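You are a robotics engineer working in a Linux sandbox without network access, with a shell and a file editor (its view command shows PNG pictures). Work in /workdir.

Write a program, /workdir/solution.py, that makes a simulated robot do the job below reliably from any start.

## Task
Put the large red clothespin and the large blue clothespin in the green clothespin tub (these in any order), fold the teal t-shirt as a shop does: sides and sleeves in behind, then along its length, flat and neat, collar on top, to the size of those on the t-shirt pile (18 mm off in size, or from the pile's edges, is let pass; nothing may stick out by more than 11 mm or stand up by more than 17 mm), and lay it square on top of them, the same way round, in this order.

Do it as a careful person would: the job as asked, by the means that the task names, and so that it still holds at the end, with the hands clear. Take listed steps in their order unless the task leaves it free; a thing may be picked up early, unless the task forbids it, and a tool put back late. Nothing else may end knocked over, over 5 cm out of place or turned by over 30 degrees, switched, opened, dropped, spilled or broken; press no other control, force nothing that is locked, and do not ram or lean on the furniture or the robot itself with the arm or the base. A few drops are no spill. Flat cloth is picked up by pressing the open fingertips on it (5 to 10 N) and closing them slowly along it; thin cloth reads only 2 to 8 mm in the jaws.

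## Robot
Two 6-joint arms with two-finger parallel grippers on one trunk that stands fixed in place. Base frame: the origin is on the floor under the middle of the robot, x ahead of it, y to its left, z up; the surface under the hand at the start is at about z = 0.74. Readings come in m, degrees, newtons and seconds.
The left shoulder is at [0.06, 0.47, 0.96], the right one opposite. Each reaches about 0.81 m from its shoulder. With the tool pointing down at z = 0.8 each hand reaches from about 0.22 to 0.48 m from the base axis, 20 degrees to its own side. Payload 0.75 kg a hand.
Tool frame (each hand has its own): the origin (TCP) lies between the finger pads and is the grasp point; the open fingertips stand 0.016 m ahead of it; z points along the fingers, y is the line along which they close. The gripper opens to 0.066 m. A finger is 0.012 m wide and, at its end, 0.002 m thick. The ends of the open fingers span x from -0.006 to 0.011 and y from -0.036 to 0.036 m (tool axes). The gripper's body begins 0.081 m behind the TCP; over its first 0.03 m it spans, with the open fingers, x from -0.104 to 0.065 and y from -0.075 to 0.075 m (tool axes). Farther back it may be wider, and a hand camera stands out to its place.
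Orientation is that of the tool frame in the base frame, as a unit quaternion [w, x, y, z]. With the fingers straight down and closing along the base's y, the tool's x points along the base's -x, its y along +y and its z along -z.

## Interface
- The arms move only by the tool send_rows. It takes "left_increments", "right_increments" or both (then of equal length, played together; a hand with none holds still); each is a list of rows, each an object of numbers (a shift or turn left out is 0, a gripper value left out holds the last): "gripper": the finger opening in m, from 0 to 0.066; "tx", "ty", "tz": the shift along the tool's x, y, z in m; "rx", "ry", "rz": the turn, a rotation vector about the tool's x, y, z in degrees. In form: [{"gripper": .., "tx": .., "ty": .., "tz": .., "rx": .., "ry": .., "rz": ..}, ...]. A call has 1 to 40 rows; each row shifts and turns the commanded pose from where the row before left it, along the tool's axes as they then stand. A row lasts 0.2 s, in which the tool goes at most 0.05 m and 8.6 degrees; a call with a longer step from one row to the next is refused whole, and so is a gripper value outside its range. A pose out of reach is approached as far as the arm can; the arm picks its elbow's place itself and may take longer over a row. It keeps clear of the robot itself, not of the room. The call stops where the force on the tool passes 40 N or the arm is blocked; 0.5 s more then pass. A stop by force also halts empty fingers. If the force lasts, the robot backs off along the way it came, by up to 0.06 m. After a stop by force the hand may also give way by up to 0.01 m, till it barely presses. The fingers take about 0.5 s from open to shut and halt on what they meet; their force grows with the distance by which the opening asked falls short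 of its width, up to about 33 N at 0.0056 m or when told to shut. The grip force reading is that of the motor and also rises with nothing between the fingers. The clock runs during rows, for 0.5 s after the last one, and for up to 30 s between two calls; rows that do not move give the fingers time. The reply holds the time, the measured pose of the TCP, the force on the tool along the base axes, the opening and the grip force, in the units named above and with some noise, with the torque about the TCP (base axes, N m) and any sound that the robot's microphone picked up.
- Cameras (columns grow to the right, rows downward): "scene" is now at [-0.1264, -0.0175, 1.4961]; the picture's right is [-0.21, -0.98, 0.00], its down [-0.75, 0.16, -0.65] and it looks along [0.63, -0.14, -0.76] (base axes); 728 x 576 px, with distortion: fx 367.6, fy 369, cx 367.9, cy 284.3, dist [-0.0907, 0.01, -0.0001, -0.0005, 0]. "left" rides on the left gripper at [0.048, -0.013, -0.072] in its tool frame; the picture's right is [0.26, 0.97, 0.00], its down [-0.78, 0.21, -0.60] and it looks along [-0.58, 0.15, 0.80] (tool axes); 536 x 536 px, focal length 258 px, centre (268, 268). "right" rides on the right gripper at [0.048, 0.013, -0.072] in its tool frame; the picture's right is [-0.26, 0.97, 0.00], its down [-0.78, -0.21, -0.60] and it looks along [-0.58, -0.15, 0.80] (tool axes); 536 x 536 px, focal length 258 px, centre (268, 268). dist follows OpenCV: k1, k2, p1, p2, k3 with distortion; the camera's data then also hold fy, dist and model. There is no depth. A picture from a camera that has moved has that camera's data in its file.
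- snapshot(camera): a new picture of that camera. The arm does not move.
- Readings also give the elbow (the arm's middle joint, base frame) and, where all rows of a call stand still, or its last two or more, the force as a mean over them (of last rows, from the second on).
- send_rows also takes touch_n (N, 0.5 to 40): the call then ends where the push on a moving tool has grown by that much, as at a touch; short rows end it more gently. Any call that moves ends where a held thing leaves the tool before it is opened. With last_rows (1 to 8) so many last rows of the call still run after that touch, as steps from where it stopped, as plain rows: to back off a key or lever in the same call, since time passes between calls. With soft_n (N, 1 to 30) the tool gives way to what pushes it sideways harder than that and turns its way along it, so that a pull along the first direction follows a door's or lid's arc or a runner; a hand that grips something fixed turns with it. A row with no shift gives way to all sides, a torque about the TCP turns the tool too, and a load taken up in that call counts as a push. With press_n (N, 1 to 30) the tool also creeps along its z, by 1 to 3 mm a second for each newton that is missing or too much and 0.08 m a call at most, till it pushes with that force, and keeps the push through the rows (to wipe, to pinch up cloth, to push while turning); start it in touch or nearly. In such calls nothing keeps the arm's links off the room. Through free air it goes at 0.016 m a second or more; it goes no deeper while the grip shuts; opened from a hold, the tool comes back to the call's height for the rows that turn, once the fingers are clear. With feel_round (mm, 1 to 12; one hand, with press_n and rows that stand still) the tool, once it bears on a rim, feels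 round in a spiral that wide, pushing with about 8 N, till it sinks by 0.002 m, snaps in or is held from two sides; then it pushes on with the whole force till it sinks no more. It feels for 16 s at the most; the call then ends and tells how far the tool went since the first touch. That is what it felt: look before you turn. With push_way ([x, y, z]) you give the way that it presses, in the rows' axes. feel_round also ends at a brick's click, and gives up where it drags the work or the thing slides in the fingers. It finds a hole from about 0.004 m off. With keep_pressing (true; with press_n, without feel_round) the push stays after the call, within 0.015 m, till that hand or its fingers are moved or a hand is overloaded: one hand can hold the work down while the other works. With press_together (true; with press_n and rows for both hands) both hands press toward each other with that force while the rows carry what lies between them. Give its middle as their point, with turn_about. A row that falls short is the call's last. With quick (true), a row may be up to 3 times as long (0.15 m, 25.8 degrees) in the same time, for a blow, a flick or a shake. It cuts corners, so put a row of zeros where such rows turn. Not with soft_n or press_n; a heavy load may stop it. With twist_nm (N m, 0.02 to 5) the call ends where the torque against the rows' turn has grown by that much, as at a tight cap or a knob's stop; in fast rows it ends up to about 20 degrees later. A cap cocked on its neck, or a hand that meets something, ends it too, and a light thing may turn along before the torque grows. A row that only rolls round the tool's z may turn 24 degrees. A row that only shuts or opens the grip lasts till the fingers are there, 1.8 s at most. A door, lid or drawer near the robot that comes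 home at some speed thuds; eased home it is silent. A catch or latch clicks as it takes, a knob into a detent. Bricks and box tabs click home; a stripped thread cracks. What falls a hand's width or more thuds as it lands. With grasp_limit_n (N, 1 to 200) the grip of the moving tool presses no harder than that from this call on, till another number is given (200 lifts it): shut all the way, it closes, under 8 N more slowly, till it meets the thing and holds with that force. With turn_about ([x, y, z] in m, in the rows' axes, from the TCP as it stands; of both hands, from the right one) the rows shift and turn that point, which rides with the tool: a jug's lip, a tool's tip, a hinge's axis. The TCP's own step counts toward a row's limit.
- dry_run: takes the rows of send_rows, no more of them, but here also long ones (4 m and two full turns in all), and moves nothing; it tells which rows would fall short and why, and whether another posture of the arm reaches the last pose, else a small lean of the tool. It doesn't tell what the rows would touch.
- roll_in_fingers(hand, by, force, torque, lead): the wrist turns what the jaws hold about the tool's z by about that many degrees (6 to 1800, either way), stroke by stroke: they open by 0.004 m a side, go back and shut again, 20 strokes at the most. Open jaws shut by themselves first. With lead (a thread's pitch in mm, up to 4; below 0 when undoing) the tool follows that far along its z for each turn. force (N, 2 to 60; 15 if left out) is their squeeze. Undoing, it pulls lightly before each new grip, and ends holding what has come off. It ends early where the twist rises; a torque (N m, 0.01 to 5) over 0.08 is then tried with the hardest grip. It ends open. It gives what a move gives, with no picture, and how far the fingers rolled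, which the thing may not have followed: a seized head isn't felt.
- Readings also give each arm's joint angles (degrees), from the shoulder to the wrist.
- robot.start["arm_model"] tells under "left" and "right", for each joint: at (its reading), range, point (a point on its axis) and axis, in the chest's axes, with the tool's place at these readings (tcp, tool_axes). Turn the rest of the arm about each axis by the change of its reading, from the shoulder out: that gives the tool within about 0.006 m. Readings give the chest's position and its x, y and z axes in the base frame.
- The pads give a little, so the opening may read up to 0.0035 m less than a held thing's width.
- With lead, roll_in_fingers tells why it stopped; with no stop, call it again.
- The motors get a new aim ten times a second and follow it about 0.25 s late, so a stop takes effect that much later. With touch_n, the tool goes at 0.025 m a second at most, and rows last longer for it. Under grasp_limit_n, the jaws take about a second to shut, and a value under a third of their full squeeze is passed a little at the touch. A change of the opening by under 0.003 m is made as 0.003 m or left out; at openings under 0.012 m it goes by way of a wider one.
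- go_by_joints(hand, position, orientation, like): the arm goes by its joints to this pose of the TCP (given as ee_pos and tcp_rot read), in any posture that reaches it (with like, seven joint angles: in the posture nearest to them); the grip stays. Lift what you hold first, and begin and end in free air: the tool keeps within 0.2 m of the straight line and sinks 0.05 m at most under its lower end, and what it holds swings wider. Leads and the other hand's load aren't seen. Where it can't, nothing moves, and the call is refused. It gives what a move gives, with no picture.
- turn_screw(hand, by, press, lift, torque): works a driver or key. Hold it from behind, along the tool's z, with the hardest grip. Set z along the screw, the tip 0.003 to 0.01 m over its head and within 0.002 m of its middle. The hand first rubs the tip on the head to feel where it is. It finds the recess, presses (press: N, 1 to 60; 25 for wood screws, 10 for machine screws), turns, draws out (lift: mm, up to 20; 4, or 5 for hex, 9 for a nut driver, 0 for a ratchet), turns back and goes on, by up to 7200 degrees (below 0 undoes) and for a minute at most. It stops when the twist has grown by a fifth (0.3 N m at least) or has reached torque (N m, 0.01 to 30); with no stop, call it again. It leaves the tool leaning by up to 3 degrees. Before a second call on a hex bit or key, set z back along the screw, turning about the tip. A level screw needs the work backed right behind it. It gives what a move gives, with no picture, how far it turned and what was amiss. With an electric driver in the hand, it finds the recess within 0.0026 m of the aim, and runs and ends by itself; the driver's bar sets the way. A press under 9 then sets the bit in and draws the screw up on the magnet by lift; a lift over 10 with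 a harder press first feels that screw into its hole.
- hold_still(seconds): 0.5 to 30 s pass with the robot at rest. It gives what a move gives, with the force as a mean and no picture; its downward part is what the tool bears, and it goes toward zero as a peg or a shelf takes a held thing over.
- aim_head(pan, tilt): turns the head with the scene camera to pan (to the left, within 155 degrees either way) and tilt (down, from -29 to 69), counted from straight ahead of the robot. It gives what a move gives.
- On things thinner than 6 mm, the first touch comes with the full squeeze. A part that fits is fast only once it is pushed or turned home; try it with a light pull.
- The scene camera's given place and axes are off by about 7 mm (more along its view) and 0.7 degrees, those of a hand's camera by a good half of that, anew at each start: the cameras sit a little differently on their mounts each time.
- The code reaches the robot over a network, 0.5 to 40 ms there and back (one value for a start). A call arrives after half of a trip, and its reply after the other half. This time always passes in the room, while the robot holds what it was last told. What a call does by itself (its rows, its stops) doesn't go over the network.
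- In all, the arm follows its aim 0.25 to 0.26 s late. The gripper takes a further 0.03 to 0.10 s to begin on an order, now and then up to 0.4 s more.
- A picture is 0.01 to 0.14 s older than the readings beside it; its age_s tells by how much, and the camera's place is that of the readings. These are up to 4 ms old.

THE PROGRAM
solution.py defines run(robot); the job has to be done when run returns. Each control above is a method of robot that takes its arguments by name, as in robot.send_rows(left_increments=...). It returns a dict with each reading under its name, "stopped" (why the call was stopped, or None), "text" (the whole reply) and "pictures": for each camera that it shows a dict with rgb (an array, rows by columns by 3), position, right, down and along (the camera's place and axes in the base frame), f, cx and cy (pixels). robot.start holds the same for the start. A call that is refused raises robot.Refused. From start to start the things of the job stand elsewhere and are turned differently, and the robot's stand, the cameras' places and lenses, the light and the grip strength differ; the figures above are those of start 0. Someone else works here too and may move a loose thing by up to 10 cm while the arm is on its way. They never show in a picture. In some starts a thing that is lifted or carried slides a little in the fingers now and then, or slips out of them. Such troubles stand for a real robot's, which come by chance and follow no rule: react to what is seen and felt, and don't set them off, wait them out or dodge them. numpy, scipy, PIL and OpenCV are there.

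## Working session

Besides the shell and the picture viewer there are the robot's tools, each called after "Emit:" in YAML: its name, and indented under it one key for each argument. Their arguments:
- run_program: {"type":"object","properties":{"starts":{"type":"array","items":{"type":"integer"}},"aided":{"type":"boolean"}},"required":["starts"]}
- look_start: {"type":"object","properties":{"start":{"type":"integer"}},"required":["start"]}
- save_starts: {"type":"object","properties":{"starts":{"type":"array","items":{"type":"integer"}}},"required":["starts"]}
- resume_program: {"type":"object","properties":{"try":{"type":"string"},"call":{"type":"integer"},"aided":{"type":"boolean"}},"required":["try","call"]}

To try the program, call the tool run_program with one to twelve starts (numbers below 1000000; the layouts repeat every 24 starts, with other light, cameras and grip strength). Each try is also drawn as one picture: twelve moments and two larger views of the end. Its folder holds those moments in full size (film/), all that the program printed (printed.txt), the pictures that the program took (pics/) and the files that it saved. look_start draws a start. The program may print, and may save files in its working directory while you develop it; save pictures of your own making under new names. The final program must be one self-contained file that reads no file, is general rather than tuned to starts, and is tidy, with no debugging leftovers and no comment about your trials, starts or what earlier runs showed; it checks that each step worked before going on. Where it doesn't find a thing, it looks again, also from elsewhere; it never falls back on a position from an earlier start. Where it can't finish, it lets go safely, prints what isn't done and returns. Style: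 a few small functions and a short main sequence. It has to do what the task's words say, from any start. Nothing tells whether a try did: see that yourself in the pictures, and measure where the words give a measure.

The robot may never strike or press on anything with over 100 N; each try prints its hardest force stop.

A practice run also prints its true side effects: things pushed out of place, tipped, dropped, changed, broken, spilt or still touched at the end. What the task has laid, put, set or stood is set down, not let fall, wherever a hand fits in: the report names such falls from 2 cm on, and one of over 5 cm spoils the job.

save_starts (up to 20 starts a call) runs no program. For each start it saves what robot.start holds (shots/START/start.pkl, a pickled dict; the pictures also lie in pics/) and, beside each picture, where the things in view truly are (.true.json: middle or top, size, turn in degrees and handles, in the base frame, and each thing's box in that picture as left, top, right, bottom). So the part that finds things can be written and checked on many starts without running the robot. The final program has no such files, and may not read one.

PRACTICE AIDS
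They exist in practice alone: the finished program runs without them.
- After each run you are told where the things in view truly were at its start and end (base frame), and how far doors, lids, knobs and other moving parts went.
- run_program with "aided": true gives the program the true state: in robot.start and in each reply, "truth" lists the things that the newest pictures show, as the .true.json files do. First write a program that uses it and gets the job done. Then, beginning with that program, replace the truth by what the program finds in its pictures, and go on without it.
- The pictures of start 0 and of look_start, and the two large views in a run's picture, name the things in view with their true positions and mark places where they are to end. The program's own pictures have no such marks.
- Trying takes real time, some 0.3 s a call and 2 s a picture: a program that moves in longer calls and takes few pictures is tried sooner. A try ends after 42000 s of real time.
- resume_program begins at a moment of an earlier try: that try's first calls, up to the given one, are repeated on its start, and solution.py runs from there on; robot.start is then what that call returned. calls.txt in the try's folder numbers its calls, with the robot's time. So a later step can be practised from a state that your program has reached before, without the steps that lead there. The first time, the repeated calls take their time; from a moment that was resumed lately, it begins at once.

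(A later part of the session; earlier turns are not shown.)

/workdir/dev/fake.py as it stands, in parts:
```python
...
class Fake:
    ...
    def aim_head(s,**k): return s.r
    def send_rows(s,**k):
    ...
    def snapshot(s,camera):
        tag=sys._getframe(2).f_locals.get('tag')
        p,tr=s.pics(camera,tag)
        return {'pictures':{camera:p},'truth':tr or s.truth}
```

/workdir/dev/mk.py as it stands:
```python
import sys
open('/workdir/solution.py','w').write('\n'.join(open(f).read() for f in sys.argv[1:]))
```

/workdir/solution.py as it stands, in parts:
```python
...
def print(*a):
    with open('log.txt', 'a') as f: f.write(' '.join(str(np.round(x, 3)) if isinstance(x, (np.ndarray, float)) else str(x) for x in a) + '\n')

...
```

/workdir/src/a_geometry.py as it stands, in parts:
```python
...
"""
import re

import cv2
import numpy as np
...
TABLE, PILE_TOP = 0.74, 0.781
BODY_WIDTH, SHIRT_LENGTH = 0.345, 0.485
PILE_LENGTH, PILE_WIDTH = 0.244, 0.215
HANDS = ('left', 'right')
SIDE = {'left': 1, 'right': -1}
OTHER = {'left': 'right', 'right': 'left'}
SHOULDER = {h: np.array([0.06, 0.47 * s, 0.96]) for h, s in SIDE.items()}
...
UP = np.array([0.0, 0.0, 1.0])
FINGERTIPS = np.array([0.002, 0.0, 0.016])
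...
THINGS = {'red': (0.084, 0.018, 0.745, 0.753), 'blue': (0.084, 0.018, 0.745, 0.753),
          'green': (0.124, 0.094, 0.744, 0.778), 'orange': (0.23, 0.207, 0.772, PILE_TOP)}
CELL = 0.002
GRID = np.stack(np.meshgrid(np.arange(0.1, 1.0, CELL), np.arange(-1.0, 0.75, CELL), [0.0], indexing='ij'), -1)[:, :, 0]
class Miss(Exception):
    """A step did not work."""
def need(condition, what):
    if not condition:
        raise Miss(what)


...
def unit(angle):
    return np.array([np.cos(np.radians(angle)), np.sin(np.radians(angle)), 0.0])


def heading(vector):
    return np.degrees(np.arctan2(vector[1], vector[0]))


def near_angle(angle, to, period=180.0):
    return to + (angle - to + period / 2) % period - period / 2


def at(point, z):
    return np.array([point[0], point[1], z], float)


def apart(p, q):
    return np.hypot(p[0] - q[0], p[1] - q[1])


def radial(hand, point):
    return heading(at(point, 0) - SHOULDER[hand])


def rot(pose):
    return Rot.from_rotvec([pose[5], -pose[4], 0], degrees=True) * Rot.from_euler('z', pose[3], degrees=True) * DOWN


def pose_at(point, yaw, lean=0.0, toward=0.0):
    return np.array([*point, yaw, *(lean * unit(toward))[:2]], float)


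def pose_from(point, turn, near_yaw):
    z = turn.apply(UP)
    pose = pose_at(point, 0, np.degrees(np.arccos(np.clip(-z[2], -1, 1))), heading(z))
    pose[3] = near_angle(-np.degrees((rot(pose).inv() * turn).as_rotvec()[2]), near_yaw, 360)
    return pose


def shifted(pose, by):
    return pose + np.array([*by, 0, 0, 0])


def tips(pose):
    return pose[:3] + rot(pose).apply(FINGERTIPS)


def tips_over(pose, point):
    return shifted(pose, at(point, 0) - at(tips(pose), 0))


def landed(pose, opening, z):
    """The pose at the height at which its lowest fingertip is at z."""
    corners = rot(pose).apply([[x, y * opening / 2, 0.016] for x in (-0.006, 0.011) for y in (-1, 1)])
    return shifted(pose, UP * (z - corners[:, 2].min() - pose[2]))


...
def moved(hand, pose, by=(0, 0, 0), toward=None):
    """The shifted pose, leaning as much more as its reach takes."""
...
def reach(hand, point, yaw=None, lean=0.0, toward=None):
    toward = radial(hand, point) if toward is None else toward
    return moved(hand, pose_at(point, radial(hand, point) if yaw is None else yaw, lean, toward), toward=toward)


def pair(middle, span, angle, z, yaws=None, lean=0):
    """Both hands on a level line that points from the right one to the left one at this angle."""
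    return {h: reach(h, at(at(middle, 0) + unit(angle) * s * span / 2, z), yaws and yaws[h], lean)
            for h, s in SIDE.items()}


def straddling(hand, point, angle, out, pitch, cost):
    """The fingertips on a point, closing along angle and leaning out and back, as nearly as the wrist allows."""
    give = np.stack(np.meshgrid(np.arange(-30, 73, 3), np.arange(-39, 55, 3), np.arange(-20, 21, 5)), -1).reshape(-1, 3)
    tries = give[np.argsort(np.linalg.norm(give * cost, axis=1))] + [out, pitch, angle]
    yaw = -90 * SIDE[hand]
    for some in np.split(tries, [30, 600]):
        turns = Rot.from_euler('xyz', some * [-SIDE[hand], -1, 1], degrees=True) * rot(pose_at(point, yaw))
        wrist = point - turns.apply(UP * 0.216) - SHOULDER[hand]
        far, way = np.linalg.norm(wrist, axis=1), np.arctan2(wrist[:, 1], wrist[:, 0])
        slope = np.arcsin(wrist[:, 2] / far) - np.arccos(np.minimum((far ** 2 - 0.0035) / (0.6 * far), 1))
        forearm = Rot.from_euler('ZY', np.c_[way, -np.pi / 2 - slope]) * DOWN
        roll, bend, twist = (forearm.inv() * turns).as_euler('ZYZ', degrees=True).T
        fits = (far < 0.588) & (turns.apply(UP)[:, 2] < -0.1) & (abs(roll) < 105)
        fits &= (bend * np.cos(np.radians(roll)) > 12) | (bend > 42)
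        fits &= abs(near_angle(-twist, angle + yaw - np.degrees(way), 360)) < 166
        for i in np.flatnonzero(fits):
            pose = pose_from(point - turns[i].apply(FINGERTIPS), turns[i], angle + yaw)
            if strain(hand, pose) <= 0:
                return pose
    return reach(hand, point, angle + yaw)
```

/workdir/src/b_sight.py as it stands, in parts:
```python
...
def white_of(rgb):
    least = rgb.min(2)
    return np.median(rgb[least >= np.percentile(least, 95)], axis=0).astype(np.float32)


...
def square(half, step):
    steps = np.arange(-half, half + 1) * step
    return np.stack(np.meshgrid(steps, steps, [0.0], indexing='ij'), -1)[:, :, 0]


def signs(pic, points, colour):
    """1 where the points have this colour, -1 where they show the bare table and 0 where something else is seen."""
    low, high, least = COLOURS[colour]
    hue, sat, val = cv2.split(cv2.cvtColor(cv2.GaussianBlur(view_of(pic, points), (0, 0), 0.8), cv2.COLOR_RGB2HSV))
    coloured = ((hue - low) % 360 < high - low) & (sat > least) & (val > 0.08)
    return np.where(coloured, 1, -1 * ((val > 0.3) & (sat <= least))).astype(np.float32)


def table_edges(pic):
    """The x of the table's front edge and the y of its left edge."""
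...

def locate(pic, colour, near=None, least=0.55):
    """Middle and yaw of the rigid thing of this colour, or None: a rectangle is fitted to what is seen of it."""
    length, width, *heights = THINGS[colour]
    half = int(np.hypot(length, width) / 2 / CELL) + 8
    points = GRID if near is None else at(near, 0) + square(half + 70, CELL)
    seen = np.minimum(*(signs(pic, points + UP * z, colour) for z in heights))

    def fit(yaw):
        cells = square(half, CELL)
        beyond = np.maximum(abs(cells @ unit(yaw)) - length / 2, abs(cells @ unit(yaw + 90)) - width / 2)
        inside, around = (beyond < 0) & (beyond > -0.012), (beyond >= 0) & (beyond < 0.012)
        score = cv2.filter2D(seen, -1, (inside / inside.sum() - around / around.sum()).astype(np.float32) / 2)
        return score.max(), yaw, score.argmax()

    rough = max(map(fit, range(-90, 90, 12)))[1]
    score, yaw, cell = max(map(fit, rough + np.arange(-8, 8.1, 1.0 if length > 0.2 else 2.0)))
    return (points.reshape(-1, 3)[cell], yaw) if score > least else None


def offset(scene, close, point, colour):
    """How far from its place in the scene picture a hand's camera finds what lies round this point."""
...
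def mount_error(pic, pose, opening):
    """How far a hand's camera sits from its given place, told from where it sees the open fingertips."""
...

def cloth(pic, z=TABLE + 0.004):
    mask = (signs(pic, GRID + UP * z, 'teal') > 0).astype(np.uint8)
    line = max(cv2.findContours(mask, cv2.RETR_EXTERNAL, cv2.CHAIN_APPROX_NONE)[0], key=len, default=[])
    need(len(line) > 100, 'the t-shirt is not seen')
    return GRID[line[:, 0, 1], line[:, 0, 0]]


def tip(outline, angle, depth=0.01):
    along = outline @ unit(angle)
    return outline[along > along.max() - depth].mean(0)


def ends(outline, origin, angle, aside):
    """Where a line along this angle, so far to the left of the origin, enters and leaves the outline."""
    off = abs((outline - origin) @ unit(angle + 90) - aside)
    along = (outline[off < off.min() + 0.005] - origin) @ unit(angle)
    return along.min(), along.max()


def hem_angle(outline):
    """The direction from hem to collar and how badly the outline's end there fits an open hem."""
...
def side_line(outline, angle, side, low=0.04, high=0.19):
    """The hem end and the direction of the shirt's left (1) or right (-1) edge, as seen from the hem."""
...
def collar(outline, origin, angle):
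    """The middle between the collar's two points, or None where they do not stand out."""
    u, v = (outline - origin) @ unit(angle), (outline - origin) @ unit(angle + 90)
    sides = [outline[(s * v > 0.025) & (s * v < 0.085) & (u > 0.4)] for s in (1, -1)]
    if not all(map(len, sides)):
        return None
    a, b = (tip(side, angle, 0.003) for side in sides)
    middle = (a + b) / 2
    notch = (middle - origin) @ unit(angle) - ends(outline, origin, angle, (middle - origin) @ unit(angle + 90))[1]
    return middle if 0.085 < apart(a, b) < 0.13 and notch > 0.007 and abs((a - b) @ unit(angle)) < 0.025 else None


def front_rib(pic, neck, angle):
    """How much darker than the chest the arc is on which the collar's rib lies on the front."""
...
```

```bash
cd /workdir; python3 - <<'EOF'
import re
s=open('src/b_sight.py').read()
s=s.replace('''def locate(pic, colour, near=None, least=0.55):
    """Middle and yaw of the rigid thing of this colour, or None: a rectangle is fitted to what is seen of it."""
    length, width, *heights = THINGS[colour]
    half = int(np.hypot(length, width) / 2 / CELL) + 8
    points = GRID if near is None else at(near, 0) + square(half + 70, CELL)
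    seen = np.minimum(*(signs(pic, points + UP * z, colour) for z in heights))

    def fit(yaw):
        cells = square(half, CELL)
''','''def locate(pic, colour, points):
    """Middle and yaw of the rigid thing of this colour, or None: a rectangle is fitted to what is seen of it."""
    length, width, *heights = THINGS[colour]
    cells = square(int(np.hypot(length, width) / 2 / CELL) + 8, CELL)
    seen = np.minimum(*(signs(pic, points + UP * z, colour) for z in heights))

    def fit(yaw):
''')
s=s.replace('''    score, yaw, cell = max(map(fit, rough + np.arange(-8, 8.1, 1.0 if length > 0.2 else 2.0)))
    return (points.reshape(-1, 3)[cell], yaw) if score > least else None
''','''    score, yaw, cell = max(map(fit, range(rough - 8, rough + 9, 2)))
    return (points.reshape(-1, 3)[cell], yaw) if score > 0.45 else None


def in_tub(pic, tub, colour):
    middle, yaw = tub
    cells = square(36, CELL)
    inside = (abs(cells @ unit(yaw)) < 0.058) & (abs(cells @ unit(yaw + 90)) < 0.043)
    return (signs(pic, at(middle, 0.756) + cells, colour)[inside] > 0).sum() > 50
''')
s=s.replace('''def cloth(pic, z=TABLE + 0.004):
    mask = (signs(pic, GRID + UP * z, 'teal') > 0).astype(np.uint8)
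    line = max(cv2.findContours(mask, cv2.RETR_EXTERNAL, cv2.CHAIN_APPROX_NONE)[0], key=len, default=[])
    need(len(line) > 100, 'the t-shirt is not seen')
    return GRID[line[:, 0, 1], line[:, 0, 0]]
''','''def cloth(pic, z=TABLE + 0.004, colour='teal', points=GRID):
    """The outline of the largest cloth of this colour, taken to lie at this height."""
    mask = (signs(pic, points + UP * z, colour) > 0).astype(np.uint8)
    line = max(cv2.findContours(mask, cv2.RETR_EXTERNAL, cv2.CHAIN_APPROX_NONE)[0], key=cv2.contourArea, default=[])
    need(len(line) > 100, f'the {colour} t-shirt is not seen')
    return points[line[:, 0, 1], line[:, 0, 0]]


def box(outline):
    """Middle and yaw of the rectangle round a folded shirt whose collar points away from the robot."""
    middle, _, angle = cv2.minAreaRect(outline[:, :2].astype(np.float32))
    return at(middle, 0), near_angle(angle, 0, 90)
''')
s=s.replace('''def ends(outline''','''def inward(point, outline, by):
    way = outline.mean(0) - point
    return point + way / np.linalg.norm(way) * by


def ends(outline''')
s=s.replace("(u > 0.4)]","(u > SHIRT_LENGTH - 0.03)]")
open('src/b_sight.py','w').write(s)
s=open('src/a_geometry.py').read()
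s=s.replace("""          'green': (0.124, 0.094, 0.744, 0.778), 'orange': (0.23, 0.207, 0.772, PILE_TOP)}""","""          'green': (0.124, 0.094, 0.744, 0.778)}""")
s=s.replace('''def pose_from(point, turn, near_yaw):
    z = turn.apply(UP)
    pose = pose_at(point, 0, np.degrees(np.arccos(np.clip(-z[2], -1, 1))), heading(z))
    pose[3] = near_angle(-np.degrees((rot(pose).inv() * turn).as_rotvec()[2]), near_yaw, 360)
''','''def pose_from(hand, point, turn):
    z = turn.apply(UP)
    pose = pose_at(point, 0, np.degrees(np.arccos(np.clip(-z[2], -1, 1))), heading(z))
    pose[3] = near_angle(-np.degrees((rot(pose).inv() * turn).as_rotvec()[2]), radial(hand, point), 360)
''')
s=s.replace("pose_from(point - turns[i].apply(FINGERTIPS), turns[i], angle + yaw)","pose_from(hand, point - turns[i].apply(FINGERTIPS), turns[i])")
s=s.replace("import re\n","import re\nfrom contextlib import suppress\n")
s=s.replace("PILE_LENGTH, PILE_WIDTH = 0.244, 0.215\n","PILE_LENGTH, PILE_WIDTH = 0.244, 0.215\n# The shirt with its sides folded in: half its width, its direction, and how far in from its edges it is held.\nHALF_STRIP, STRIP_ANGLE, INSET = 0.095, -80, 0.042\n")
open('src/a_geometry.py','w').write(s)
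EOF
cat > src/c_arms.py <<'EOF'

# ---------------------------------------------------------------- the arms

def leg(poses, opening=None, step=0.045, rows=1):
    """A straight move of hands to their poses; hands that are only named stay where they are."""
    return poses if isinstance(poses, dict) else dict.fromkeys(poses), opening, step, rows


def rows_needed(start, goal, step):
    way = np.linspace(start, goal, 5)
    turn = 4 * max(np.degrees((rot(a).inv() * rot(b)).magnitude()) for a, b in zip(way, way[1:]))
    return int(np.ceil(max(np.linalg.norm((goal - start)[:3]) / step, turn / 8)))


def row(start, goal):
    back = rot(start).inv()
    numbers = *back.apply((goal - start)[:3]), *(back * rot(goal)).as_rotvec(degrees=True)
    return dict(zip(('tx', 'ty', 'tz', 'rx', 'ry', 'rz'), map(float, numbers)))


class Arms:
    """The robot, with the poses that it was last told and what is known of its cameras' errors."""

    def __init__(self, robot):
        self.robot, self.reading, self.errors = robot, robot.start, []
        self.aim = {h: self.pose(h) for h in HANDS}
        pictures = robot.start['pictures']
        self.white = {camera: white_of(pic['rgb']) for camera, pic in pictures.items()}
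        self.mount = {h: mount_error(pictures[h], self.pose(h), self.width(h)) for h in HANDS}

    def pose(self, hand):
        turn = Rot.from_quat(np.roll(self.reading[hand + '_tcp_rot'], -1))
        return pose_from(hand, self.reading[hand + '_ee_pos'], turn)

    def width(self, hand):
        return min(self.reading[hand + '_grip_width'], 0.066)

    def holds(self, hand):
        return 0.0008 < self.width(hand) < 0.02

    def look(self, camera='scene'):
        pic = {**self.robot.snapshot(camera=camera)['pictures'][camera], 'camera': camera, 'white': self.white[camera]}
        if camera == 'scene':
            error = np.median(self.errors[-7:] or [np.zeros(3)], axis=0)
        else:
            error = self.mount[camera] @ [pic['right'], pic['down'], pic['along']]
        return {**pic, 'error': error, 'position': pic['position'] + error}

    def learn(self, pic, off):
        """Notes that a hand found a thing so far from where the picture showed it."""
        if pic['camera'] == 'scene' and np.linalg.norm(off) < 0.035:
            self.errors.append(pic['error'] + off)

    def play(self, *legs):
        """Plays the legs one after the other; a leg that is out of reach is followed as far as it goes."""
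        rows = {h: [] for h in HANDS if any(h in poses for poses, *_ in legs)}
        widths, ends_at = {h: self.width(h) for h in rows}, [0]
        for poses, opening, step, count in legs:
            goals = {h: self.aim[h] if poses.get(h) is None else poses[h] for h in rows}
            count = max(count, *(rows_needed(self.aim[h], goals[h], step) for h in rows))
            for h in rows:
                way = np.linspace(self.aim[h], goals[h], count + 1)
                rows[h] += map(row, way, way[1:])
                if h in poses and opening is not None and abs(opening - widths[h]) > 0.001:
                    for one, width in zip(rows[h][-count:], np.linspace(widths[h], opening, count + 1)[1:]):
                        one['gripper'] = widths[h] = float(width)
            self.aim.update(goals)
            ends_at.append(ends_at[-1] + count)
        for first in range(0, ends_at[-1], 40):
            self.reading = self.robot.send_rows(**{h + '_increments': rows[h][first:first + 40] for h in rows})
            short = re.search(r'out of reach.*?row (\d+)', self.reading['text'])
            if short or self.reading['stopped']:
                self.aim.update({h: self.pose(h) for h in rows})
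                need(not self.reading['stopped'], self.reading['stopped'])
                done = np.searchsorted(ends_at, first + int(short[1]))
                return self.play(leg(list(legs[done - 1][0]), legs[done - 1][1]), *legs[done:])


def raised(poses, by):
    return {h: moved(h, pose, UP * by) for h, pose in poses.items()}


def park(arms, hands=HANDS):
    arms.play(leg(raised({h: arms.aim[h] for h in hands}, 0.07)),
              leg({h: pose_at([0.33, 0.5 * SIDE[h], 1.0], 0) for h in hands}))


def let_go(arms, opening=0.035, hands=HANDS):
    arms.play(leg({h: shifted(arms.aim[h], UP * 0.003) for h in hands}, opening, rows=2))
    park(arms, hands)


def trail(arms, hand):
    """Lets the cloth hang from one hand and draws it out over the table toward that hand's side."""
    side, yaw = SIDE[hand], arms.aim[hand][3]
    way = ((0.44, 0.05, 1.0), (0.42, -0.07, 1.28), (0.42, -0.07, 1.28), (0.4, 0.17, 1.07), (0.38, 0.38, 0.86))
    arms.play(*(leg({hand: reach(hand, [x, y * side, z], near_angle(yaw, -40 * side, 360), 20)}, rows=2) for x, y, z in way))


def put_down(arms):
    """After a miss: lowers whatever is still held, lets go and clears the view."""
    holding = [h for h in HANDS if arms.holds(h)]
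    with suppress(Miss):
        if len(holding) == 1 and arms.aim[holding[0]][2] > 0.87:
            let_go(arms, hands=[OTHER[holding[0]]])
            trail(arms, holding[0])
        if holding:
            arms.play(leg({h: moved(h, arms.aim[h], UP * min(0, 0.785 - arms.aim[h][2])) for h in holding}, step=0.03))
    with suppress(Miss):
        let_go(arms)


def attempt(arms, tries, step, *args):
    for tries_left in reversed(range(tries)):
        try:
            return step(arms, *args)
        except Miss:
            put_down(arms)
            if not tries_left:
                raise


# ---------------------------------------------------------------- clothespins and tub

def find(arms, colour, site):
    """A picture that shows a rigid thing, and its place; the hands' cameras help where the head's does not see it."""
    for camera in ('scene', *HANDS):
        if camera in HANDS:
            arms.play(leg({camera: reach(camera, [0.42, 0.22 * SIDE[camera], 1.05], 0)}))
        pic = arms.look(camera)
        if camera in HANDS:
            park(arms, [camera])
        place = locate(pic, colour, GRID[:, GRID[0, :, 1] < site.left])
        if place:
            return pic, place
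    raise Miss(f'nothing {colour} is seen')


def close_in(arms, colour, place, pose_for, heights, opening=None):
    """Brings the left hand down over a rigid thing, looking at it again from each height."""
    for before, height in zip(heights[:1] + heights, heights):
        poses = {'left': pose_for(*place)}
        arms.play(leg(raised(poses, before), opening), leg(raised(poses, height)))
        place = locate(arms.look('left'), colour, place[0] + square(100, CELL))
        need(place, f'the {colour} thing is not where it was seen')
    return place


def take(arms, pose, above, lift, thinnest):
    poses = {'left': shifted(pose, at(arms.aim['left'] - arms.pose('left'), 0) * 0.5)}
    arms.play(leg(raised(poses, above)), leg(poses, step=0.015), leg(['left'], 0.0), leg(raised(poses, lift), step=0.03))
    need(thinnest < arms.width('left') < 0.022, 'the grip is empty')


def stow_pin(arms, site, colour, aside):
    def on_pin(middle, yaw):
        return reach('left', at(middle, 0.757), near_angle(yaw, radial('left', middle)))

    def on_tub(middle, yaw):
        yaw = near_angle(yaw, radial('left', tub[0]))
        return reach('left', at(middle + unit(yaw + 90) * aside, 0.762), yaw)

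    pic, tub = find(arms, 'green', site)
    if in_tub(pic, tub, colour):
        return
    pic, seen = find(arms, colour, site)
    pin = close_in(arms, colour, seen, on_pin, (0.09, 0.035), 0.045)
    arms.learn(pic, pin[0] - seen[0])
    take(arms, on_pin(*pin), 0.03, 0.075, 0.01)
    tub = close_in(arms, 'green', tub, on_tub, (0.075,))
    need(arms.holds('left'), f'the {colour} clothespin slipped out')
    poses = {'left': on_tub(*tub)}
    arms.play(leg(raised(poses, 0.07)), leg(poses, step=0.02), leg(['left'], 0.028), leg(raised(poses, 0.09)))
    need(in_tub(arms.look('left'), tub, colour), f'the {colour} clothespin is not in the tub')
    park(arms, ['left'])


def carry_tub(arms, site, goal):
    """Carries the tub by its nearer long wall, just clear of the table."""
    def on_wall(middle, yaw):
        way = radial('left', (seen[0] + goal) / 2)
        yaw = near_angle(yaw, near_angle(seen[1], way))
        wall = unit(yaw + 90) * -0.047 * np.sign(unit(near_angle(seen[1], way) + 90) @ unit(way))
        pose = moved('left', reach('left', at(middle + wall, 0.777), yaw), goal - middle)
        return shifted(pose, middle - goal)

    seen = find(arms, 'green', site)[1]
    tub = close_in(arms, 'green', seen, on_wall, (0.09, 0.04), 0.035)
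    take(arms, on_wall(*tub), 0.035, 0.015, 0.0008)
    poses = {'left': shifted(on_wall(*tub), goal - tub[0])}
    arms.play(leg(raised(poses, 0.015), step=0.03), leg(poses))
    let_go(arms, hands=['left'])
    need(apart(find(arms, 'green', site)[1][0], goal) < 0.025, 'the tub is not where it should be')
EOF
cat > src/d_shirt.py <<'EOF'

# ---------------------------------------------------------------- pinching cloth

def on_cloth(hand, point, yaw=None):
    """The fingertips on a point of the table, leaning if they can so that both touch it."""
    way = radial(hand, point)
    if yaw is not None and abs(near_angle(yaw, way) - way) < 40:
        way = near_angle(yaw, way)
    return tips_over(reach(hand, at(point, TABLE + 0.012), yaw, toward=way), point)


def hover(arms, scene, poses, points, opening):
    """Holds the open hands just over the cloth and tells by how much each misses its point."""
    low = {h: landed(pose, opening, TABLE) for h, pose in poses.items()}
    arms.play(leg(raised(low, 0.075), opening), leg(raised(low, 0.024)))
    shifts = {}
    for hand, point in points.items():
        off = offset(scene, arms.look(hand), at(point, TABLE + 0.006), 'teal')
        arms.learn(scene, off)
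        shifts[hand] = off + at(arms.aim[hand] - arms.pose(hand), 0) * 0.6
    return shifts


def nip(arms, poses, opening, press=0.01):
    """Presses the open fingertips on the cloth and closes them slowly along it."""
    def down(width, depth, **pace):
        return leg({h: landed(pose, width, TABLE - depth) for h, pose in poses.items()}, width, **pace)

    arms.play(down(opening, -0.015), down(opening, press - 0.003, step=0.015), down(0.014, press + 0.003, rows=3), down(0.0, press))


def reopen(arms, poses, opening):
    arms.play(leg({h: shifted(arms.aim[h], UP * 0.008) for h in poses}, 0.03, rows=2),
              leg({h: landed(pose, opening, TABLE + 0.03) for h, pose in poses.items()}, opening))


def pinch(arms, scene, points, yaws=None, least=0.0015):
    """Takes the cloth at these points, with a wider bite where a hand has caught too little."""
    poses = {h: on_cloth(h, point, yaws and yaws[h]) for h, point in points.items()}
    shifts = hover(arms, scene, poses, points, 0.042)
    poses = {h: shifted(pose, shifts[h]) for h, pose in poses.items()}
    for opening in (0.042, 0.05, 0.058):
        nip(arms, poses, opening)
        poses = {h: pose for h, pose in poses.items() if arms.width(h) < least}
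        if not poses or opening > 0.055:
            break
        reopen(arms, poses, opening + 0.008)
    need(all(map(arms.holds, points)), 'the fingers caught no cloth')
    return {h: point + shifts[h] for h, point in points.items()}


def carry(arms, *legs):
    arms.play(*legs)
    need(all(map(arms.holds, HANDS)), 'the t-shirt slipped out')


# ---------------------------------------------------------------- laying the shirt out

def lay_toward(arms, site):
    """Lifts the shirt between both hands and lays it down toward the robot."""
    left, right = (at(tips(arms.aim[h]), 0) for h in HANDS)
    span, angle, yaws = apart(left, right), near_angle(heading(left - right), 90, 360), {h: arms.aim[h][3] for h in HANDS}

    def hold(point, z, part=1.0, lean=0):
        turn = (92 - angle) * part
        return leg(pair(point, span, angle + turn, z, {h: yaws[h] + turn / 2 for h in HANDS}, lean), step=0.04)

    carry(arms, hold((left + right) / 2, 0.9, 0.1), hold([0.48, site.y + 0.06], 1.15, 0.55, 20),
          hold([0.68, site.y], 1.2, lean=20), leg(HANDS, rows=2),
          *(hold([site.near + x, site.y], z) for x, z in ((0.36, 1.1), (0.18, 0.91), (0.04, 0.79), (0, 0.768))))
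    let_go(arms)


def spread(arms, site, scene, outline):
    """Draws a heap out by a tip, takes the tip that trails and lays the shirt down between the two."""
    first = inward(tip(outline, 85), outline, 0.016)
    if apart(first, SHOULDER['left']) > 0.695:
        pinch(arms, scene, {'right': first})
        carry_on = reach('right', [0.45, 0.08, 0.775], arms.aim['right'][3])
        arms.play(leg(raised({'right': arms.aim['right']}, 0.05)), leg({'right': carry_on}, step=0.03))
        return let_go(arms, hands=['right'])
    pinch(arms, scene, {'left': first}, {'left': heading(first - outline.mean(0)) - 105})
    trail(arms, 'left')
    scene = arms.look()
    outline = cloth(scene)
    pinch(arms, scene, {'right': inward(tip(outline, -125), outline, 0.012)})
    lay_toward(arms, site)


def turn_over(arms, site, scene, outline):
    """Lays a shirt that is spread askew down anew, by its far tip and the end that lies farther from it."""
    far = tip(outline, 0)
    end = max(tip(outline, 90), tip(outline, -90), key=lambda point: apart(point, far))
    points = sorted((inward(point, outline, 0.012) for point in (far, end)), key=lambda point: -point[1])
    pinch(arms, scene, dict(zip(HANDS, points)))
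    lay_toward(arms, site)


def lay_by_hem(arms, site, scene, outline, angle):
    """Lets the shirt hang from the hem's corners and lays it down away from the robot."""
    corners = [inward(tip(outline, angle + 180 + aside), outline, 0.008) for aside in (-45, 45)]
    points = pinch(arms, scene, dict(zip(HANDS, sorted(corners, key=lambda point: -point[1]))))
    span, end = apart(*points.values()), min(site.near + 0.39, 0.685)
    way = ((0.47, 1.0, 20), (0.32, 1.27, 35), (0.2, 1.27, 35), (0.2, 1.27, 35), (0.28, 1.16, 25),
           (end - 0.17, 0.91, 20), (end - 0.04, 0.79, 20), (end, 0.765, 20))
    carry(arms, *(leg(pair([x, site.y * (0.7 - x) / 0.5], span, 90, z, lean=lean), rows=2) for x, z, lean in way))
    let_go(arms)


def lay_by_side(arms, site, scene, outline, angle, side):
    """Takes one side by hem and shoulder and lays it nearest to the robot, the collar to the right."""
    corner, angle = side_line(outline, angle, side)
    u, v = unit(angle), unit(angle + 90) * side
    hem = corner - v * 0.016 + u * (ends(outline, corner, angle, -0.022 * side)[0] + 0.016)
    shoulder = corner - v * 0.027 + u * (ends(outline, corner, angle, -0.022 * side)[1] - 0.014)
    while apart(hem, SHOULDER['left']) > 0.68 and apart(hem, corner) < 0.08:
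        hem = hem + u * 0.003
    while shoulder[0] < site.near and apart(shoulder, corner) > 0.33:
        shoulder = shoulder - u * 0.003
    pinch(arms, scene, {'left': hem, 'right': shoulder})
    lay_toward(arms, site)


def fold_lines(outline, angle):
    """The frame of a shirt that lies crosswise, taken from its far edge, and its neck (or None)."""
    corner, angle = side_line(outline, angle, 1)
    origin = corner - unit(angle + 90) * BODY_WIDTH / 2
    return origin, angle, collar(outline, origin, angle)


def next_move(scene, outline):
    """The step and its arguments that bring the shirt nearer to lying flat and crosswise, front up."""
    angle, misfit = hem_angle(outline)
    if misfit < 0.008 and abs(angle + 90) < 30:
        origin, angle, neck = fold_lines(outline, angle)
        ready = neck is not None and abs((neck - origin) @ unit(angle + 90)) < 0.035 and front_rib(scene, neck, angle) > 0.035
        return None if ready else (lay_by_side, angle, 1)
    if misfit < 0.008 and abs(angle + 180) < 30 and np.ptp(outline @ unit(angle)) > 0.435:
        return lay_by_side, angle, -1
    if misfit < 0.011 and abs(near_angle(angle, 0)) < 60:
        return lay_by_hem, angle
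    return (turn_over,) if np.ptp(outline[:, 1]) > 0.42 and np.ptp(outline[:, 0]) > 0.24 else (spread,)


def lay_out(arms, site):
    moves = []
    while len(moves) < 16:
        scene = arms.look()
        outline = cloth(scene)
        move = next_move(scene, outline)
        if move is None:
            return scene
        step, *args = (spread,) if moves[-3:] == [move[0]] * 3 else move
        moves.append(step)
        with suppress(Miss):
            attempt(arms, 1, step, site, scene, outline, *args)
    raise Miss('the t-shirt does not come to lie flat')


# ---------------------------------------------------------------- folding

def fold_sides(arms, site, scene):
    """Lets the shirt hang from its far fold line and lays it down in a Z, so that both sides go in behind."""
    outline = cloth(scene)
    origin, angle, neck = fold_lines(outline, hem_angle(outline)[0])
    u, v = unit(angle), unit(angle + 90)
    lines = {'left': HALF_STRIP - 0.011, 'right': HALF_STRIP - 0.004}
    at_hem, at_shoulder = lines['left'], lines['right'] + np.clip((neck - origin) @ v, -0.02, 0.02)
    points = {'left': origin + v * at_hem + u * (ends(outline, origin, angle, at_hem)[0] + 0.014),
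              'right': origin + v * at_shoulder + u * (ends(outline, origin, angle, at_shoulder)[1] - 0.017)}
    yaws = {'left': angle, 'right': angle + 180}
    points = pinch(arms, scene, points, yaws, 0.0033)
    span, middle = apart(*points.values()) + 0.014, sum(points.values()) / 2
    u, v = unit(STRIP_ANGLE), unit(STRIP_ANGLE + 90)
    hem = at([site.near + 0.105, min(0.125, site.left - 0.26)], 0.756) - u * 0.228
    homes = {'left': hem + v * lines['left'], 'right': hem + v * lines['right'] + u * span}
    backs = {'left': 0.13 - 3 * HALF_STRIP, 'right': 0.114 - 3 * HALF_STRIP}

    def hold(back, x, z, step=0.03):
        z += (HALF_STRIP - 0.108) * (back == 1)
        return leg({h: reach(h, homes[h] + v * (back * backs[h] + x) + UP * z, STRIP_ANGLE + 90 - 90 * side)
                    for h, side in SIDE.items()}, step=step)

    carry(arms, leg(pair(middle - v * 0.04, span, angle + 180, 0.9, yaws), step=0.035), hold(0, -0.05, 0.39, 0.04),
          hold(1, 0.17, 0.41), leg(HANDS, rows=2), hold(1, 0.13, 0.385, 0.025), hold(1, 0.08, 0.355, 0.025),
          hold(1, 0, 0.275), hold(1, -0.085, 0.195), hold(1, -0.07, 0.165),
          hold(0.2, -0.085, 0.1), hold(0, -0.06, 0.05, 0.02), hold(0, 0, 0.012, 0.02))
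    let_go(arms, 0.022)


def strip_of(scene):
    """Outline, direction and cross-fold middle of the shirt with its sides folded in."""
    outline = cloth(scene, TABLE + 0.008)
    corners, angles = zip(*(side_line(outline, STRIP_ANGLE, side, 0.08, 0.36) for side in (1, -1)))
    origin, angle = np.mean(corners, 0), np.mean(angles)
    length = ((outline - origin) @ unit(angle)).max()
    need(length > SHIRT_LENGTH - 0.03 and np.ptp(outline @ unit(angle + 90)) < PILE_WIDTH + 0.03, 'the sides are not folded in')
    return outline, angle, origin + unit(angle) * (length - 0.247)


def take_middle(arms, scene):
    """Pinches all layers of the strip on its cross fold, a hand near each edge."""
    outline, angle, middle = strip_of(scene)
    v = unit(angle + 90)
    for hand, aside in zip(('right', 'left'), ends(outline, middle, angle + 90, 0)):
        edge = middle + v * aside

        def pose(inset):
            return straddling(hand, at(edge - v * SIDE[hand] * inset, TABLE - 0.004), angle, 14, 0, (1, 3.5, 1.2))

        shift = hover(arms, scene, {hand: pose(0.025)}, {hand: edge}, BITE)[hand]
        poses = {hand: shifted(pose(INSET), shift)}
        for press in (0.01, 0.013, 0.016):
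            nip(arms, poses, BITE, press)
            if 0.0063 < arms.width(hand) < 0.014 or press > 0.015:
                break
            reopen(arms, poses, BITE)
        need(arms.holds(hand), 'the fingers caught no cloth')
        if hand == 'right':
            arms.play(leg({hand: straddling(hand, at(tips(arms.aim[hand]), TABLE + 0.012), angle, 50, 0, (2, 1, 2))}))
    return angle


def lay_on_pile(arms, angle, pile):
    """Lifts the strip, which folds it in half, and draws it over the pile with the hem's half below."""
    left, right = (tips(arms.aim[h]) for h in HANDS)
    middle, span, (centre, yaw) = (left + right) / 2, (left - right) @ unit(angle + 90), pile

    def hold(point, z, to, outs=(30, 48), pitch=0, step=0.03, wider=0.012):
        return leg({h: straddling(h, at(point, z) + unit(to + 90) * side * (span + wider) / 2, to, out,
                                  pitch * (0.55 if side > 0 else 1), (1.5, 1, 2))
                    for (h, side), out in zip(SIDE.items(), outs)}, step=step)

    def over(along, height, pitch, step=0.022):
        return hold(centre + unit(yaw) * (along - PILE_LENGTH / 2), PILE_TOP + height, yaw, (35, 45 - pitch / 2), pitch, step)

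    carry(arms, hold(middle, 0.82, angle, (14, 50), step=0.02, wider=0.004), hold(middle, 1.02, angle + 8, (16, 50)),
          hold([0.43, 0.05], 1.05, -35), hold([0.46, -0.02], 1.055, yaw - 10), over(0.255, 0.272, 0, 0.03), leg(HANDS, rows=2))
    carry(arms, over(0.255, 0.235, 0), over(0.235, 0.2, 5), over(0.17, 0.145, 15), over(0.09, 0.08, 28),
          over(0.03, 0.035, 35), over(0.008, 0.018, 35, 0.015))
    arms.play(leg(HANDS, 0.024, rows=3),
              leg({h: moved(h, arms.aim[h], UP * 0.007 - rot(arms.aim[h]).apply(UP) * 0.035) for h in HANDS}, step=0.014))
    park(arms)


# ---------------------------------------------------------------- the pile

def see_pile(arms, colour='orange', z=PILE_TOP):
    arms.play(leg({'right': reach('right', [0.6, -0.6, 1.12], 0)}))
    return cloth(arms.look(), z, colour, GRID[GRID[:, 0, 0] < 0.85][:, GRID[0, :, 1] < 0.05])


def push_pile(arms, pile, goal, lean):
    """Pushes the pile's side with both fingertips, along the arc that ends at the goal."""
    (centre, yaw), turn = pile, goal[1] - pile[1]
    chord = (goal[0] - centre) / np.sinc(turn / 360)
    along, across = chord @ unit(yaw + turn / 2), chord @ unit(yaw + turn / 2 + 90)
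    side = np.copysign(1, across)
    lever = np.clip((0.008 * np.radians(turn) - side * PILE_WIDTH / 2 * along) / (side * max(abs(across), 0.01)), -0.06, 0.06)

    def at_side(part, gap, height=0.002):
        now, mean = yaw + turn * part, yaw + turn * part / 2
        point = centre + (unit(mean) * along + unit(mean + 90) * across) * part * np.sinc(part * turn / 360)
        point = point + unit(now) * lever - unit(now + 90) * side * (PILE_WIDTH / 2 + gap)
        pose = moved('right', pose_at(at(point, 0.76), now + 90 * side, lean, now + 90 * side), toward=now)
        opening = min(0.066, 0.007 / (1e-6 + abs(rot(pose).apply([0, 1, 0])[2])))
        pose = landed(tips_over(pose, point), opening, TABLE + 0.002)
        return leg({'right': moved('right', pose, UP * (height - 0.002))}, opening, 0.02 if height < 0.01 else 0.045)

    arms.play(at_side(0, 0.043, 0.12), at_side(0, 0.043), *(at_side(part, 0.012) for part in np.linspace(0, 1, 8)),
              at_side(1, 0.037), at_side(1, 0.037, 0.12))


def move_pile(arms, pile, goal, within, covered=False):
    for _ in range(3):
        if abs((goal[0] - pile[0]) @ unit(pile[1] + 90)) < within:
            break
        push_pile(arms, pile, goal, 22 if covered else 15)
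        pile = box(see_pile(arms, 'teal', PILE_TOP + 0.012) if covered else see_pile(arms))
    return pile


def fold_onto_pile(arms, site):
    fold_sides(arms, site, lay_out(arms, site))
    scene = arms.look()
    outline = strip_of(scene)[0]
    home = box(see_pile(arms))
    pile = move_pile(arms, home, (at([site.near + 0.1, outline[:, 1].min() - 0.122], 0), 18), 0.012)
    try:
        attempt(arms, 1, lambda arms: lay_on_pile(arms, take_middle(arms, scene), pile))
    except Miss:
        move_pile(arms, pile, home, 0.02)
        raise
    return pile, home


# ---------------------------------------------------------------- the job

class Site:
    """The table's left edge, and the nearest x and the middle y of the room in which the shirt is laid out."""

    def __init__(self, arms):
        front, self.left = table_edges(arms.look())
        self.near = max(0.285, front + 0.028)
        self.y = np.clip(see_pile(arms)[:, 1].max() + 0.29, 0, 0.06)
        park(arms, ['right'])


def run(robot):
    arms = Arms(robot)
    todo = ['put the clothespins in the tub', 'fold the t-shirt onto the pile', 'put the pile back', 'put the tub back']
    try:
        robot.aim_head(pan=0, tilt=46)
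        park(arms)
        site = Site(arms)
        attempt(arms, 4, stow_pin, site, 'red', -0.016)
        attempt(arms, 4, stow_pin, site, 'blue', 0.016)
        todo.pop(0)
        tub_home = find(arms, 'green', site)[1][0]
        aside = min(0.43, site.left - 0.08)
        attempt(arms, 3, carry_tub, site, at([0.83 - 0.4 * aside, aside], 0))
        pile, home = attempt(arms, 3, fold_onto_pile, site)
        todo.pop(0)
        move_pile(arms, pile, home, 0.02, covered=True)
        todo.pop(0)
        attempt(arms, 3, carry_tub, site, tub_home)
    except (Miss, robot.Refused) as trouble:
        put_down(arms)
        print(f'Not done: {"; ".join(todo)} ({trouble})')
EOF
cat > dev/hooks.py <<'EOF'

# ================================================================ development hooks
import sys, time
LAYOUT = {(0.553, 0.215): 0, (0.531, 0.215): 1, (0.615, 0.159): 2, (0.46, 0.087): 3, (0.554, 0.218): 4, (0.544, 0.256): 5, (0.586, 0.096): 6, (0.534, 0.153): 7, (0.541, 0.194): 8, (0.449, 0.037): 9, (0.465, 0.265): 10, (0.522, 0.044): 11, (0.604, 0.17): 12, (0.545, 0.276): 13, (0.592, 0.271): 14, (0.564, 0.336): 15, (0.532, 0.129): 16, (0.576, 0.312): 17, (0.461, 0.0): 18, (0.631, 0.127): 19, (0.571, 0.119): 20, (0.639, 0.137): 21, (0.577, 0.123): 22, (0.463, 0.253): 23}
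DEV = type('Dev', (), dict(n=0, t0=time.time(), truth=None, tags={}, arms=None, layout=None))

def log(*a):
    with open('log.txt', 'a') as f: f.write(' '.join(str(np.round(x, 3)) if isinstance(x, (np.ndarray, float)) else str(x) for x in a) + '\n')

class Spy:
    def __init__(s, robot): s.robot, s.start, s.Refused = robot, robot.start, robot.Refused
    def __getattr__(s, name):
        def call(**kw):
            r = getattr(s.robot, name)(**kw); DEV.n += 1
            for t in r.get('truth', []):
                if 'teal' in t['name']: DEV.truth = t
            if name == 'send_rows':
                A = DEV.arms; A.reading = r
                for h in HANDS:
                    if h + '_increments' in kw:
                        p = A.pose(h)
                        log(f"#{DEV.n} t={r['t']} r={time.time()-DEV.t0:.0f} {h[0]} {np.round(p[:3],3)} {np.round(p[3:]).astype(int)} err={np.round((p-A.aim[h])[:3]*1000).astype(int)} F={r[h+'_wrist_force']} w={A.width(h)}")
                x = ' | '.join(l for l in r['text'].split('\n') if not l.startswith(('left_', 'right_', 'chest', 'head', 'stops so far', 'left joints', 'right joints', 't:')))
                if x: log('   !!', x[:220])
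            return r
        return call

_look, _init = Arms.look, Arms.__init__
def _new_init(s, robot):
    DEV.arms = s; _init(s, robot)
def _new_look(s, camera='scene', tag=None):
    pic = _look(s, camera)
    if tag is None:
        f = sys._getframe(1)
        while f.f_code.co_name in ('hover', 'pinch', 'wrapped'): f = f.f_back
        name = f.f_code.co_name.replace('_', '') + ('' if camera == 'scene' else camera[0].upper())
        DEV.tags[name] = DEV.tags.get(name, -1) + 1; tag = f'{name}{DEV.tags[name]}'
    t = DEV.truth
    log(f"#{DEV.n} snap {camera} {tag}", *([f"own={t['own_corners']} neck={t['neck']} open={t['lies_open']} top={t['top_z']}", t.get('corners') if tag.startswith('end') else ''] if t and camera == 'scene' else []), pic['error'] if camera == 'scene' else '')
    np.savez_compressed(f'tag_{tag}.npz', **{k: np.array(v) for k, v in pic.items() if k in ('white', 'rgb', 'position', 'right', 'down', 'along', 'f', 'fy', 'cx', 'cy', 'dist')})
    return pic
Arms.look, Arms.__init__ = _new_look, _new_init

def brief(x):
    if isinstance(x, np.ndarray): return np.round(x, 3).tolist() if x.size < 7 else '[..]'
    if isinstance(x, (float, np.floating)): return round(float(x), 3)
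    if isinstance(x, dict): return 'pic' if 'rgb' in x else {k: brief(v) for k, v in x.items()}
    if isinstance(x, (tuple, list)): return [brief(v) for v in x]
    if isinstance(x, Arms): return 'A'
    if hasattr(x, '__name__'): return x.__name__
    return brief(vars(x)) if hasattr(x, '__dict__') else x

def trace(name, enter=True):
    f = globals()[name]
    def wrapped(*a, **k):
        if enter: log('>>', name, brief(a[1:]))
        try: r = f(*a, **k)
        except Miss as m:
            log('MISS', name, m); raise
        if r is not None or not enter: log('<<', name, brief(r))
        return r
    wrapped.__name__ = name; globals()[name] = wrapped

def start_tracing():
    for n in 'stow_pin carry_tub spread turn_over lay_by_hem lay_by_side fold_sides take_middle lay_on_pile push_pile put_down pinch'.split(): trace(n)
    for n in 'locate in_tub offset hem_angle fold_lines front_rib box strip_of table_edges'.split(): trace(n, False)

_run = run
def run(robot):
    T = {t['name']: t for t in robot.start.get('truth', [])}
    if 'peg tub' in T: DEV.layout = LAYOUT.get(tuple(T['peg tub']['top'][:2]))
    if 'experiment' in globals(): experiment()
    start_tracing()
    _run(Spy(robot))
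EOF
sed -i 's/^HALF_STRIP, STRIP_ANGLE, INSET = 0.095, -80, 0.042/HALF_STRIP, STRIP_ANGLE, INSET, BITE = 0.095, -80, 0.042, 0.062/' src/a_geometry.py
cat > dev/x.py <<'EOF'

def experiment():
    global fold_onto_pile, move_pile
    fold_onto_pile = lambda arms, site: (None, None)
    move_pile = lambda *a, **k: None
EOF
python3 dev/mk.py src/a_geometry.py src/b_sight.py src/c_arms.py src/d_shirt.py dev/hooks.py dev/x.py; python3 -c "import solution"; wc solution.py; cat dev/t.py | head -40
```

```text
  944  5845 44653 solution.py
import sys,glob; sys.path[:0]=['/workdir','/workdir/dev']
from fake import *
from view import tagged
import solution, cv2
S=solution
S.offset=lambda *a: np.zeros(3)
base=tagged('/workdir/runs/013_start0','flat')
def synth(poly,pile=None):
    p=dict(base); im=np.zeros_like(p['rgb']); im[:]=p['white'].astype(np.uint8)
    uv=S.project(p,np.c_[poly,np.full(len(poly),0.745)]); cv2.fillPoly(im,[(uv*16).astype(np.int32)],(70,150,150),shift=4)
    if pile is not None:
        q=np.array([pile+S.unit(Y)[:2]*a*0.122+S.unit(Y+90)[:2]*b*0.107 for a,b in ((1,1),(1,-1),(-1,-1),(-1,1))])
        cv2.fillPoly(im,[(S.project(p,np.c_[q,np.full(4,0.78)])*16).astype(np.int32)],(225,115,50),shift=4)
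    p['rgb']=im; return p
half=[(0,0.172),(0.26,0.172),(0.255,0.2),(0.36,0.25),(0.415,0.165),(0.447,0.1075),(0.48,0.055),(0.466,0.02)]
sh=np.array(half+[(u,-v) for u,v in half[::-1]])
def pics(cam,tag):
    tr=None; pile=np.array([0.42,-0.45]); poly=np.array([[0.9,0],[0.91,0],[0.9,0.01]])
    if tag=='hang': tr=[dict(name='teal t',own_corners=[[0.343,0.081,0.894],[0.433,0.05,1.08],[0.42,-0.013,1.372],[0.435,0.0,0.894]],neck=[0,0,0],lies_open=0,top_z=0)]
    elif tag=='lay1': tr=[dict(name='teal t',own_corners=[[0.56,0.19,0.74],[0.62,-0.13,0.74],[0.42,-0.013,1.372],[0.435,0.0,0.894]],neck=[0.3,0,0],lies_open=0,top_z=0)]
    elif tag=='Hapex': tr=[dict(name='teal t',own_corners=[[0.35,0.11,0.8],[0.45,0.11,0.8]],neck=[0.39,-0.10,0.8],lies_open=0,top_z=0)]
    elif tag not in ('start','heap'): tr=[dict(name='x')]
    y0=S.VARIANTS[K][0]+0.012; plan='D'; d=0.1
    if tag=='flat': poly=np.c_[0.685-sh[:,0],sh[:,1]]
    if tag=='R': poly=np.c_[0.27+0.17+np.maximum(sh[:,1],-0.172),0.205-sh[:,0]]
    if tag=='B': poly=np.c_[0.285+0.1075+np.maximum(sh[:,1],-0.1075),y0-sh[:,0]]
    if tag in('strip','Z0','Z1','Z2','p0','p1'): poly=np.c_[0.29+0.1075+np.clip(sh[:,1],-0.1075,0.1075)*0.95,y0-sh[:,0]]
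    pk=np.c_[np.maximum(sh[:,0],0.236)-0.236,np.clip(sh[:,1],-0.1075,0.1075)]
    if tag in('H','Hapex'): poly=np.c_[0.3925+pk[:,1],0.13-pk[:,0] if plan=='H' else -0.13+pk[:,0]]
    if tag in('pack','packS','pack2','end') or tag in('p0','p1') and plan=='T': poly=np.array([0.6,0.08])-pk[:,:1]*S.unit(0)[:2]+pk[:,1:]*S.unit(90)[:2] if plan=='H' else pk*[1,1.05]+[0.28,0.13]
    if tag=='tuck': poly=np.c_[0.29+0.1075+np.clip(sh[:,1],-0.1075,0.1075)*0.95,y0+0.012-np.maximum(sh[:,0],d)]
    if tag=='p1': pile=np.array([0.415,y0-0.48-0.122])
    if tag and tag[:3] in('mid','lai','end'): poly=np.array([0.415,y0-0.48-0.122])+(pk[:,:1]-0.125)*S.unit(Y)[:2]+pk[:,1:]*S.unit(Y+90)[:2]
    if tag=='start': return tagged(f'/workdir/runs/013_start{N}','start'),None
    return synth(poly,pile),tr
for N,K in [(0,int(a)) for a in sys.argv[1:]]:
    Y=15; S.STARTS=[-1]*12; S.STARTS[K]=N
    R=Fake(N,pics); solution.run(R); print(K,R.r['t'])
```

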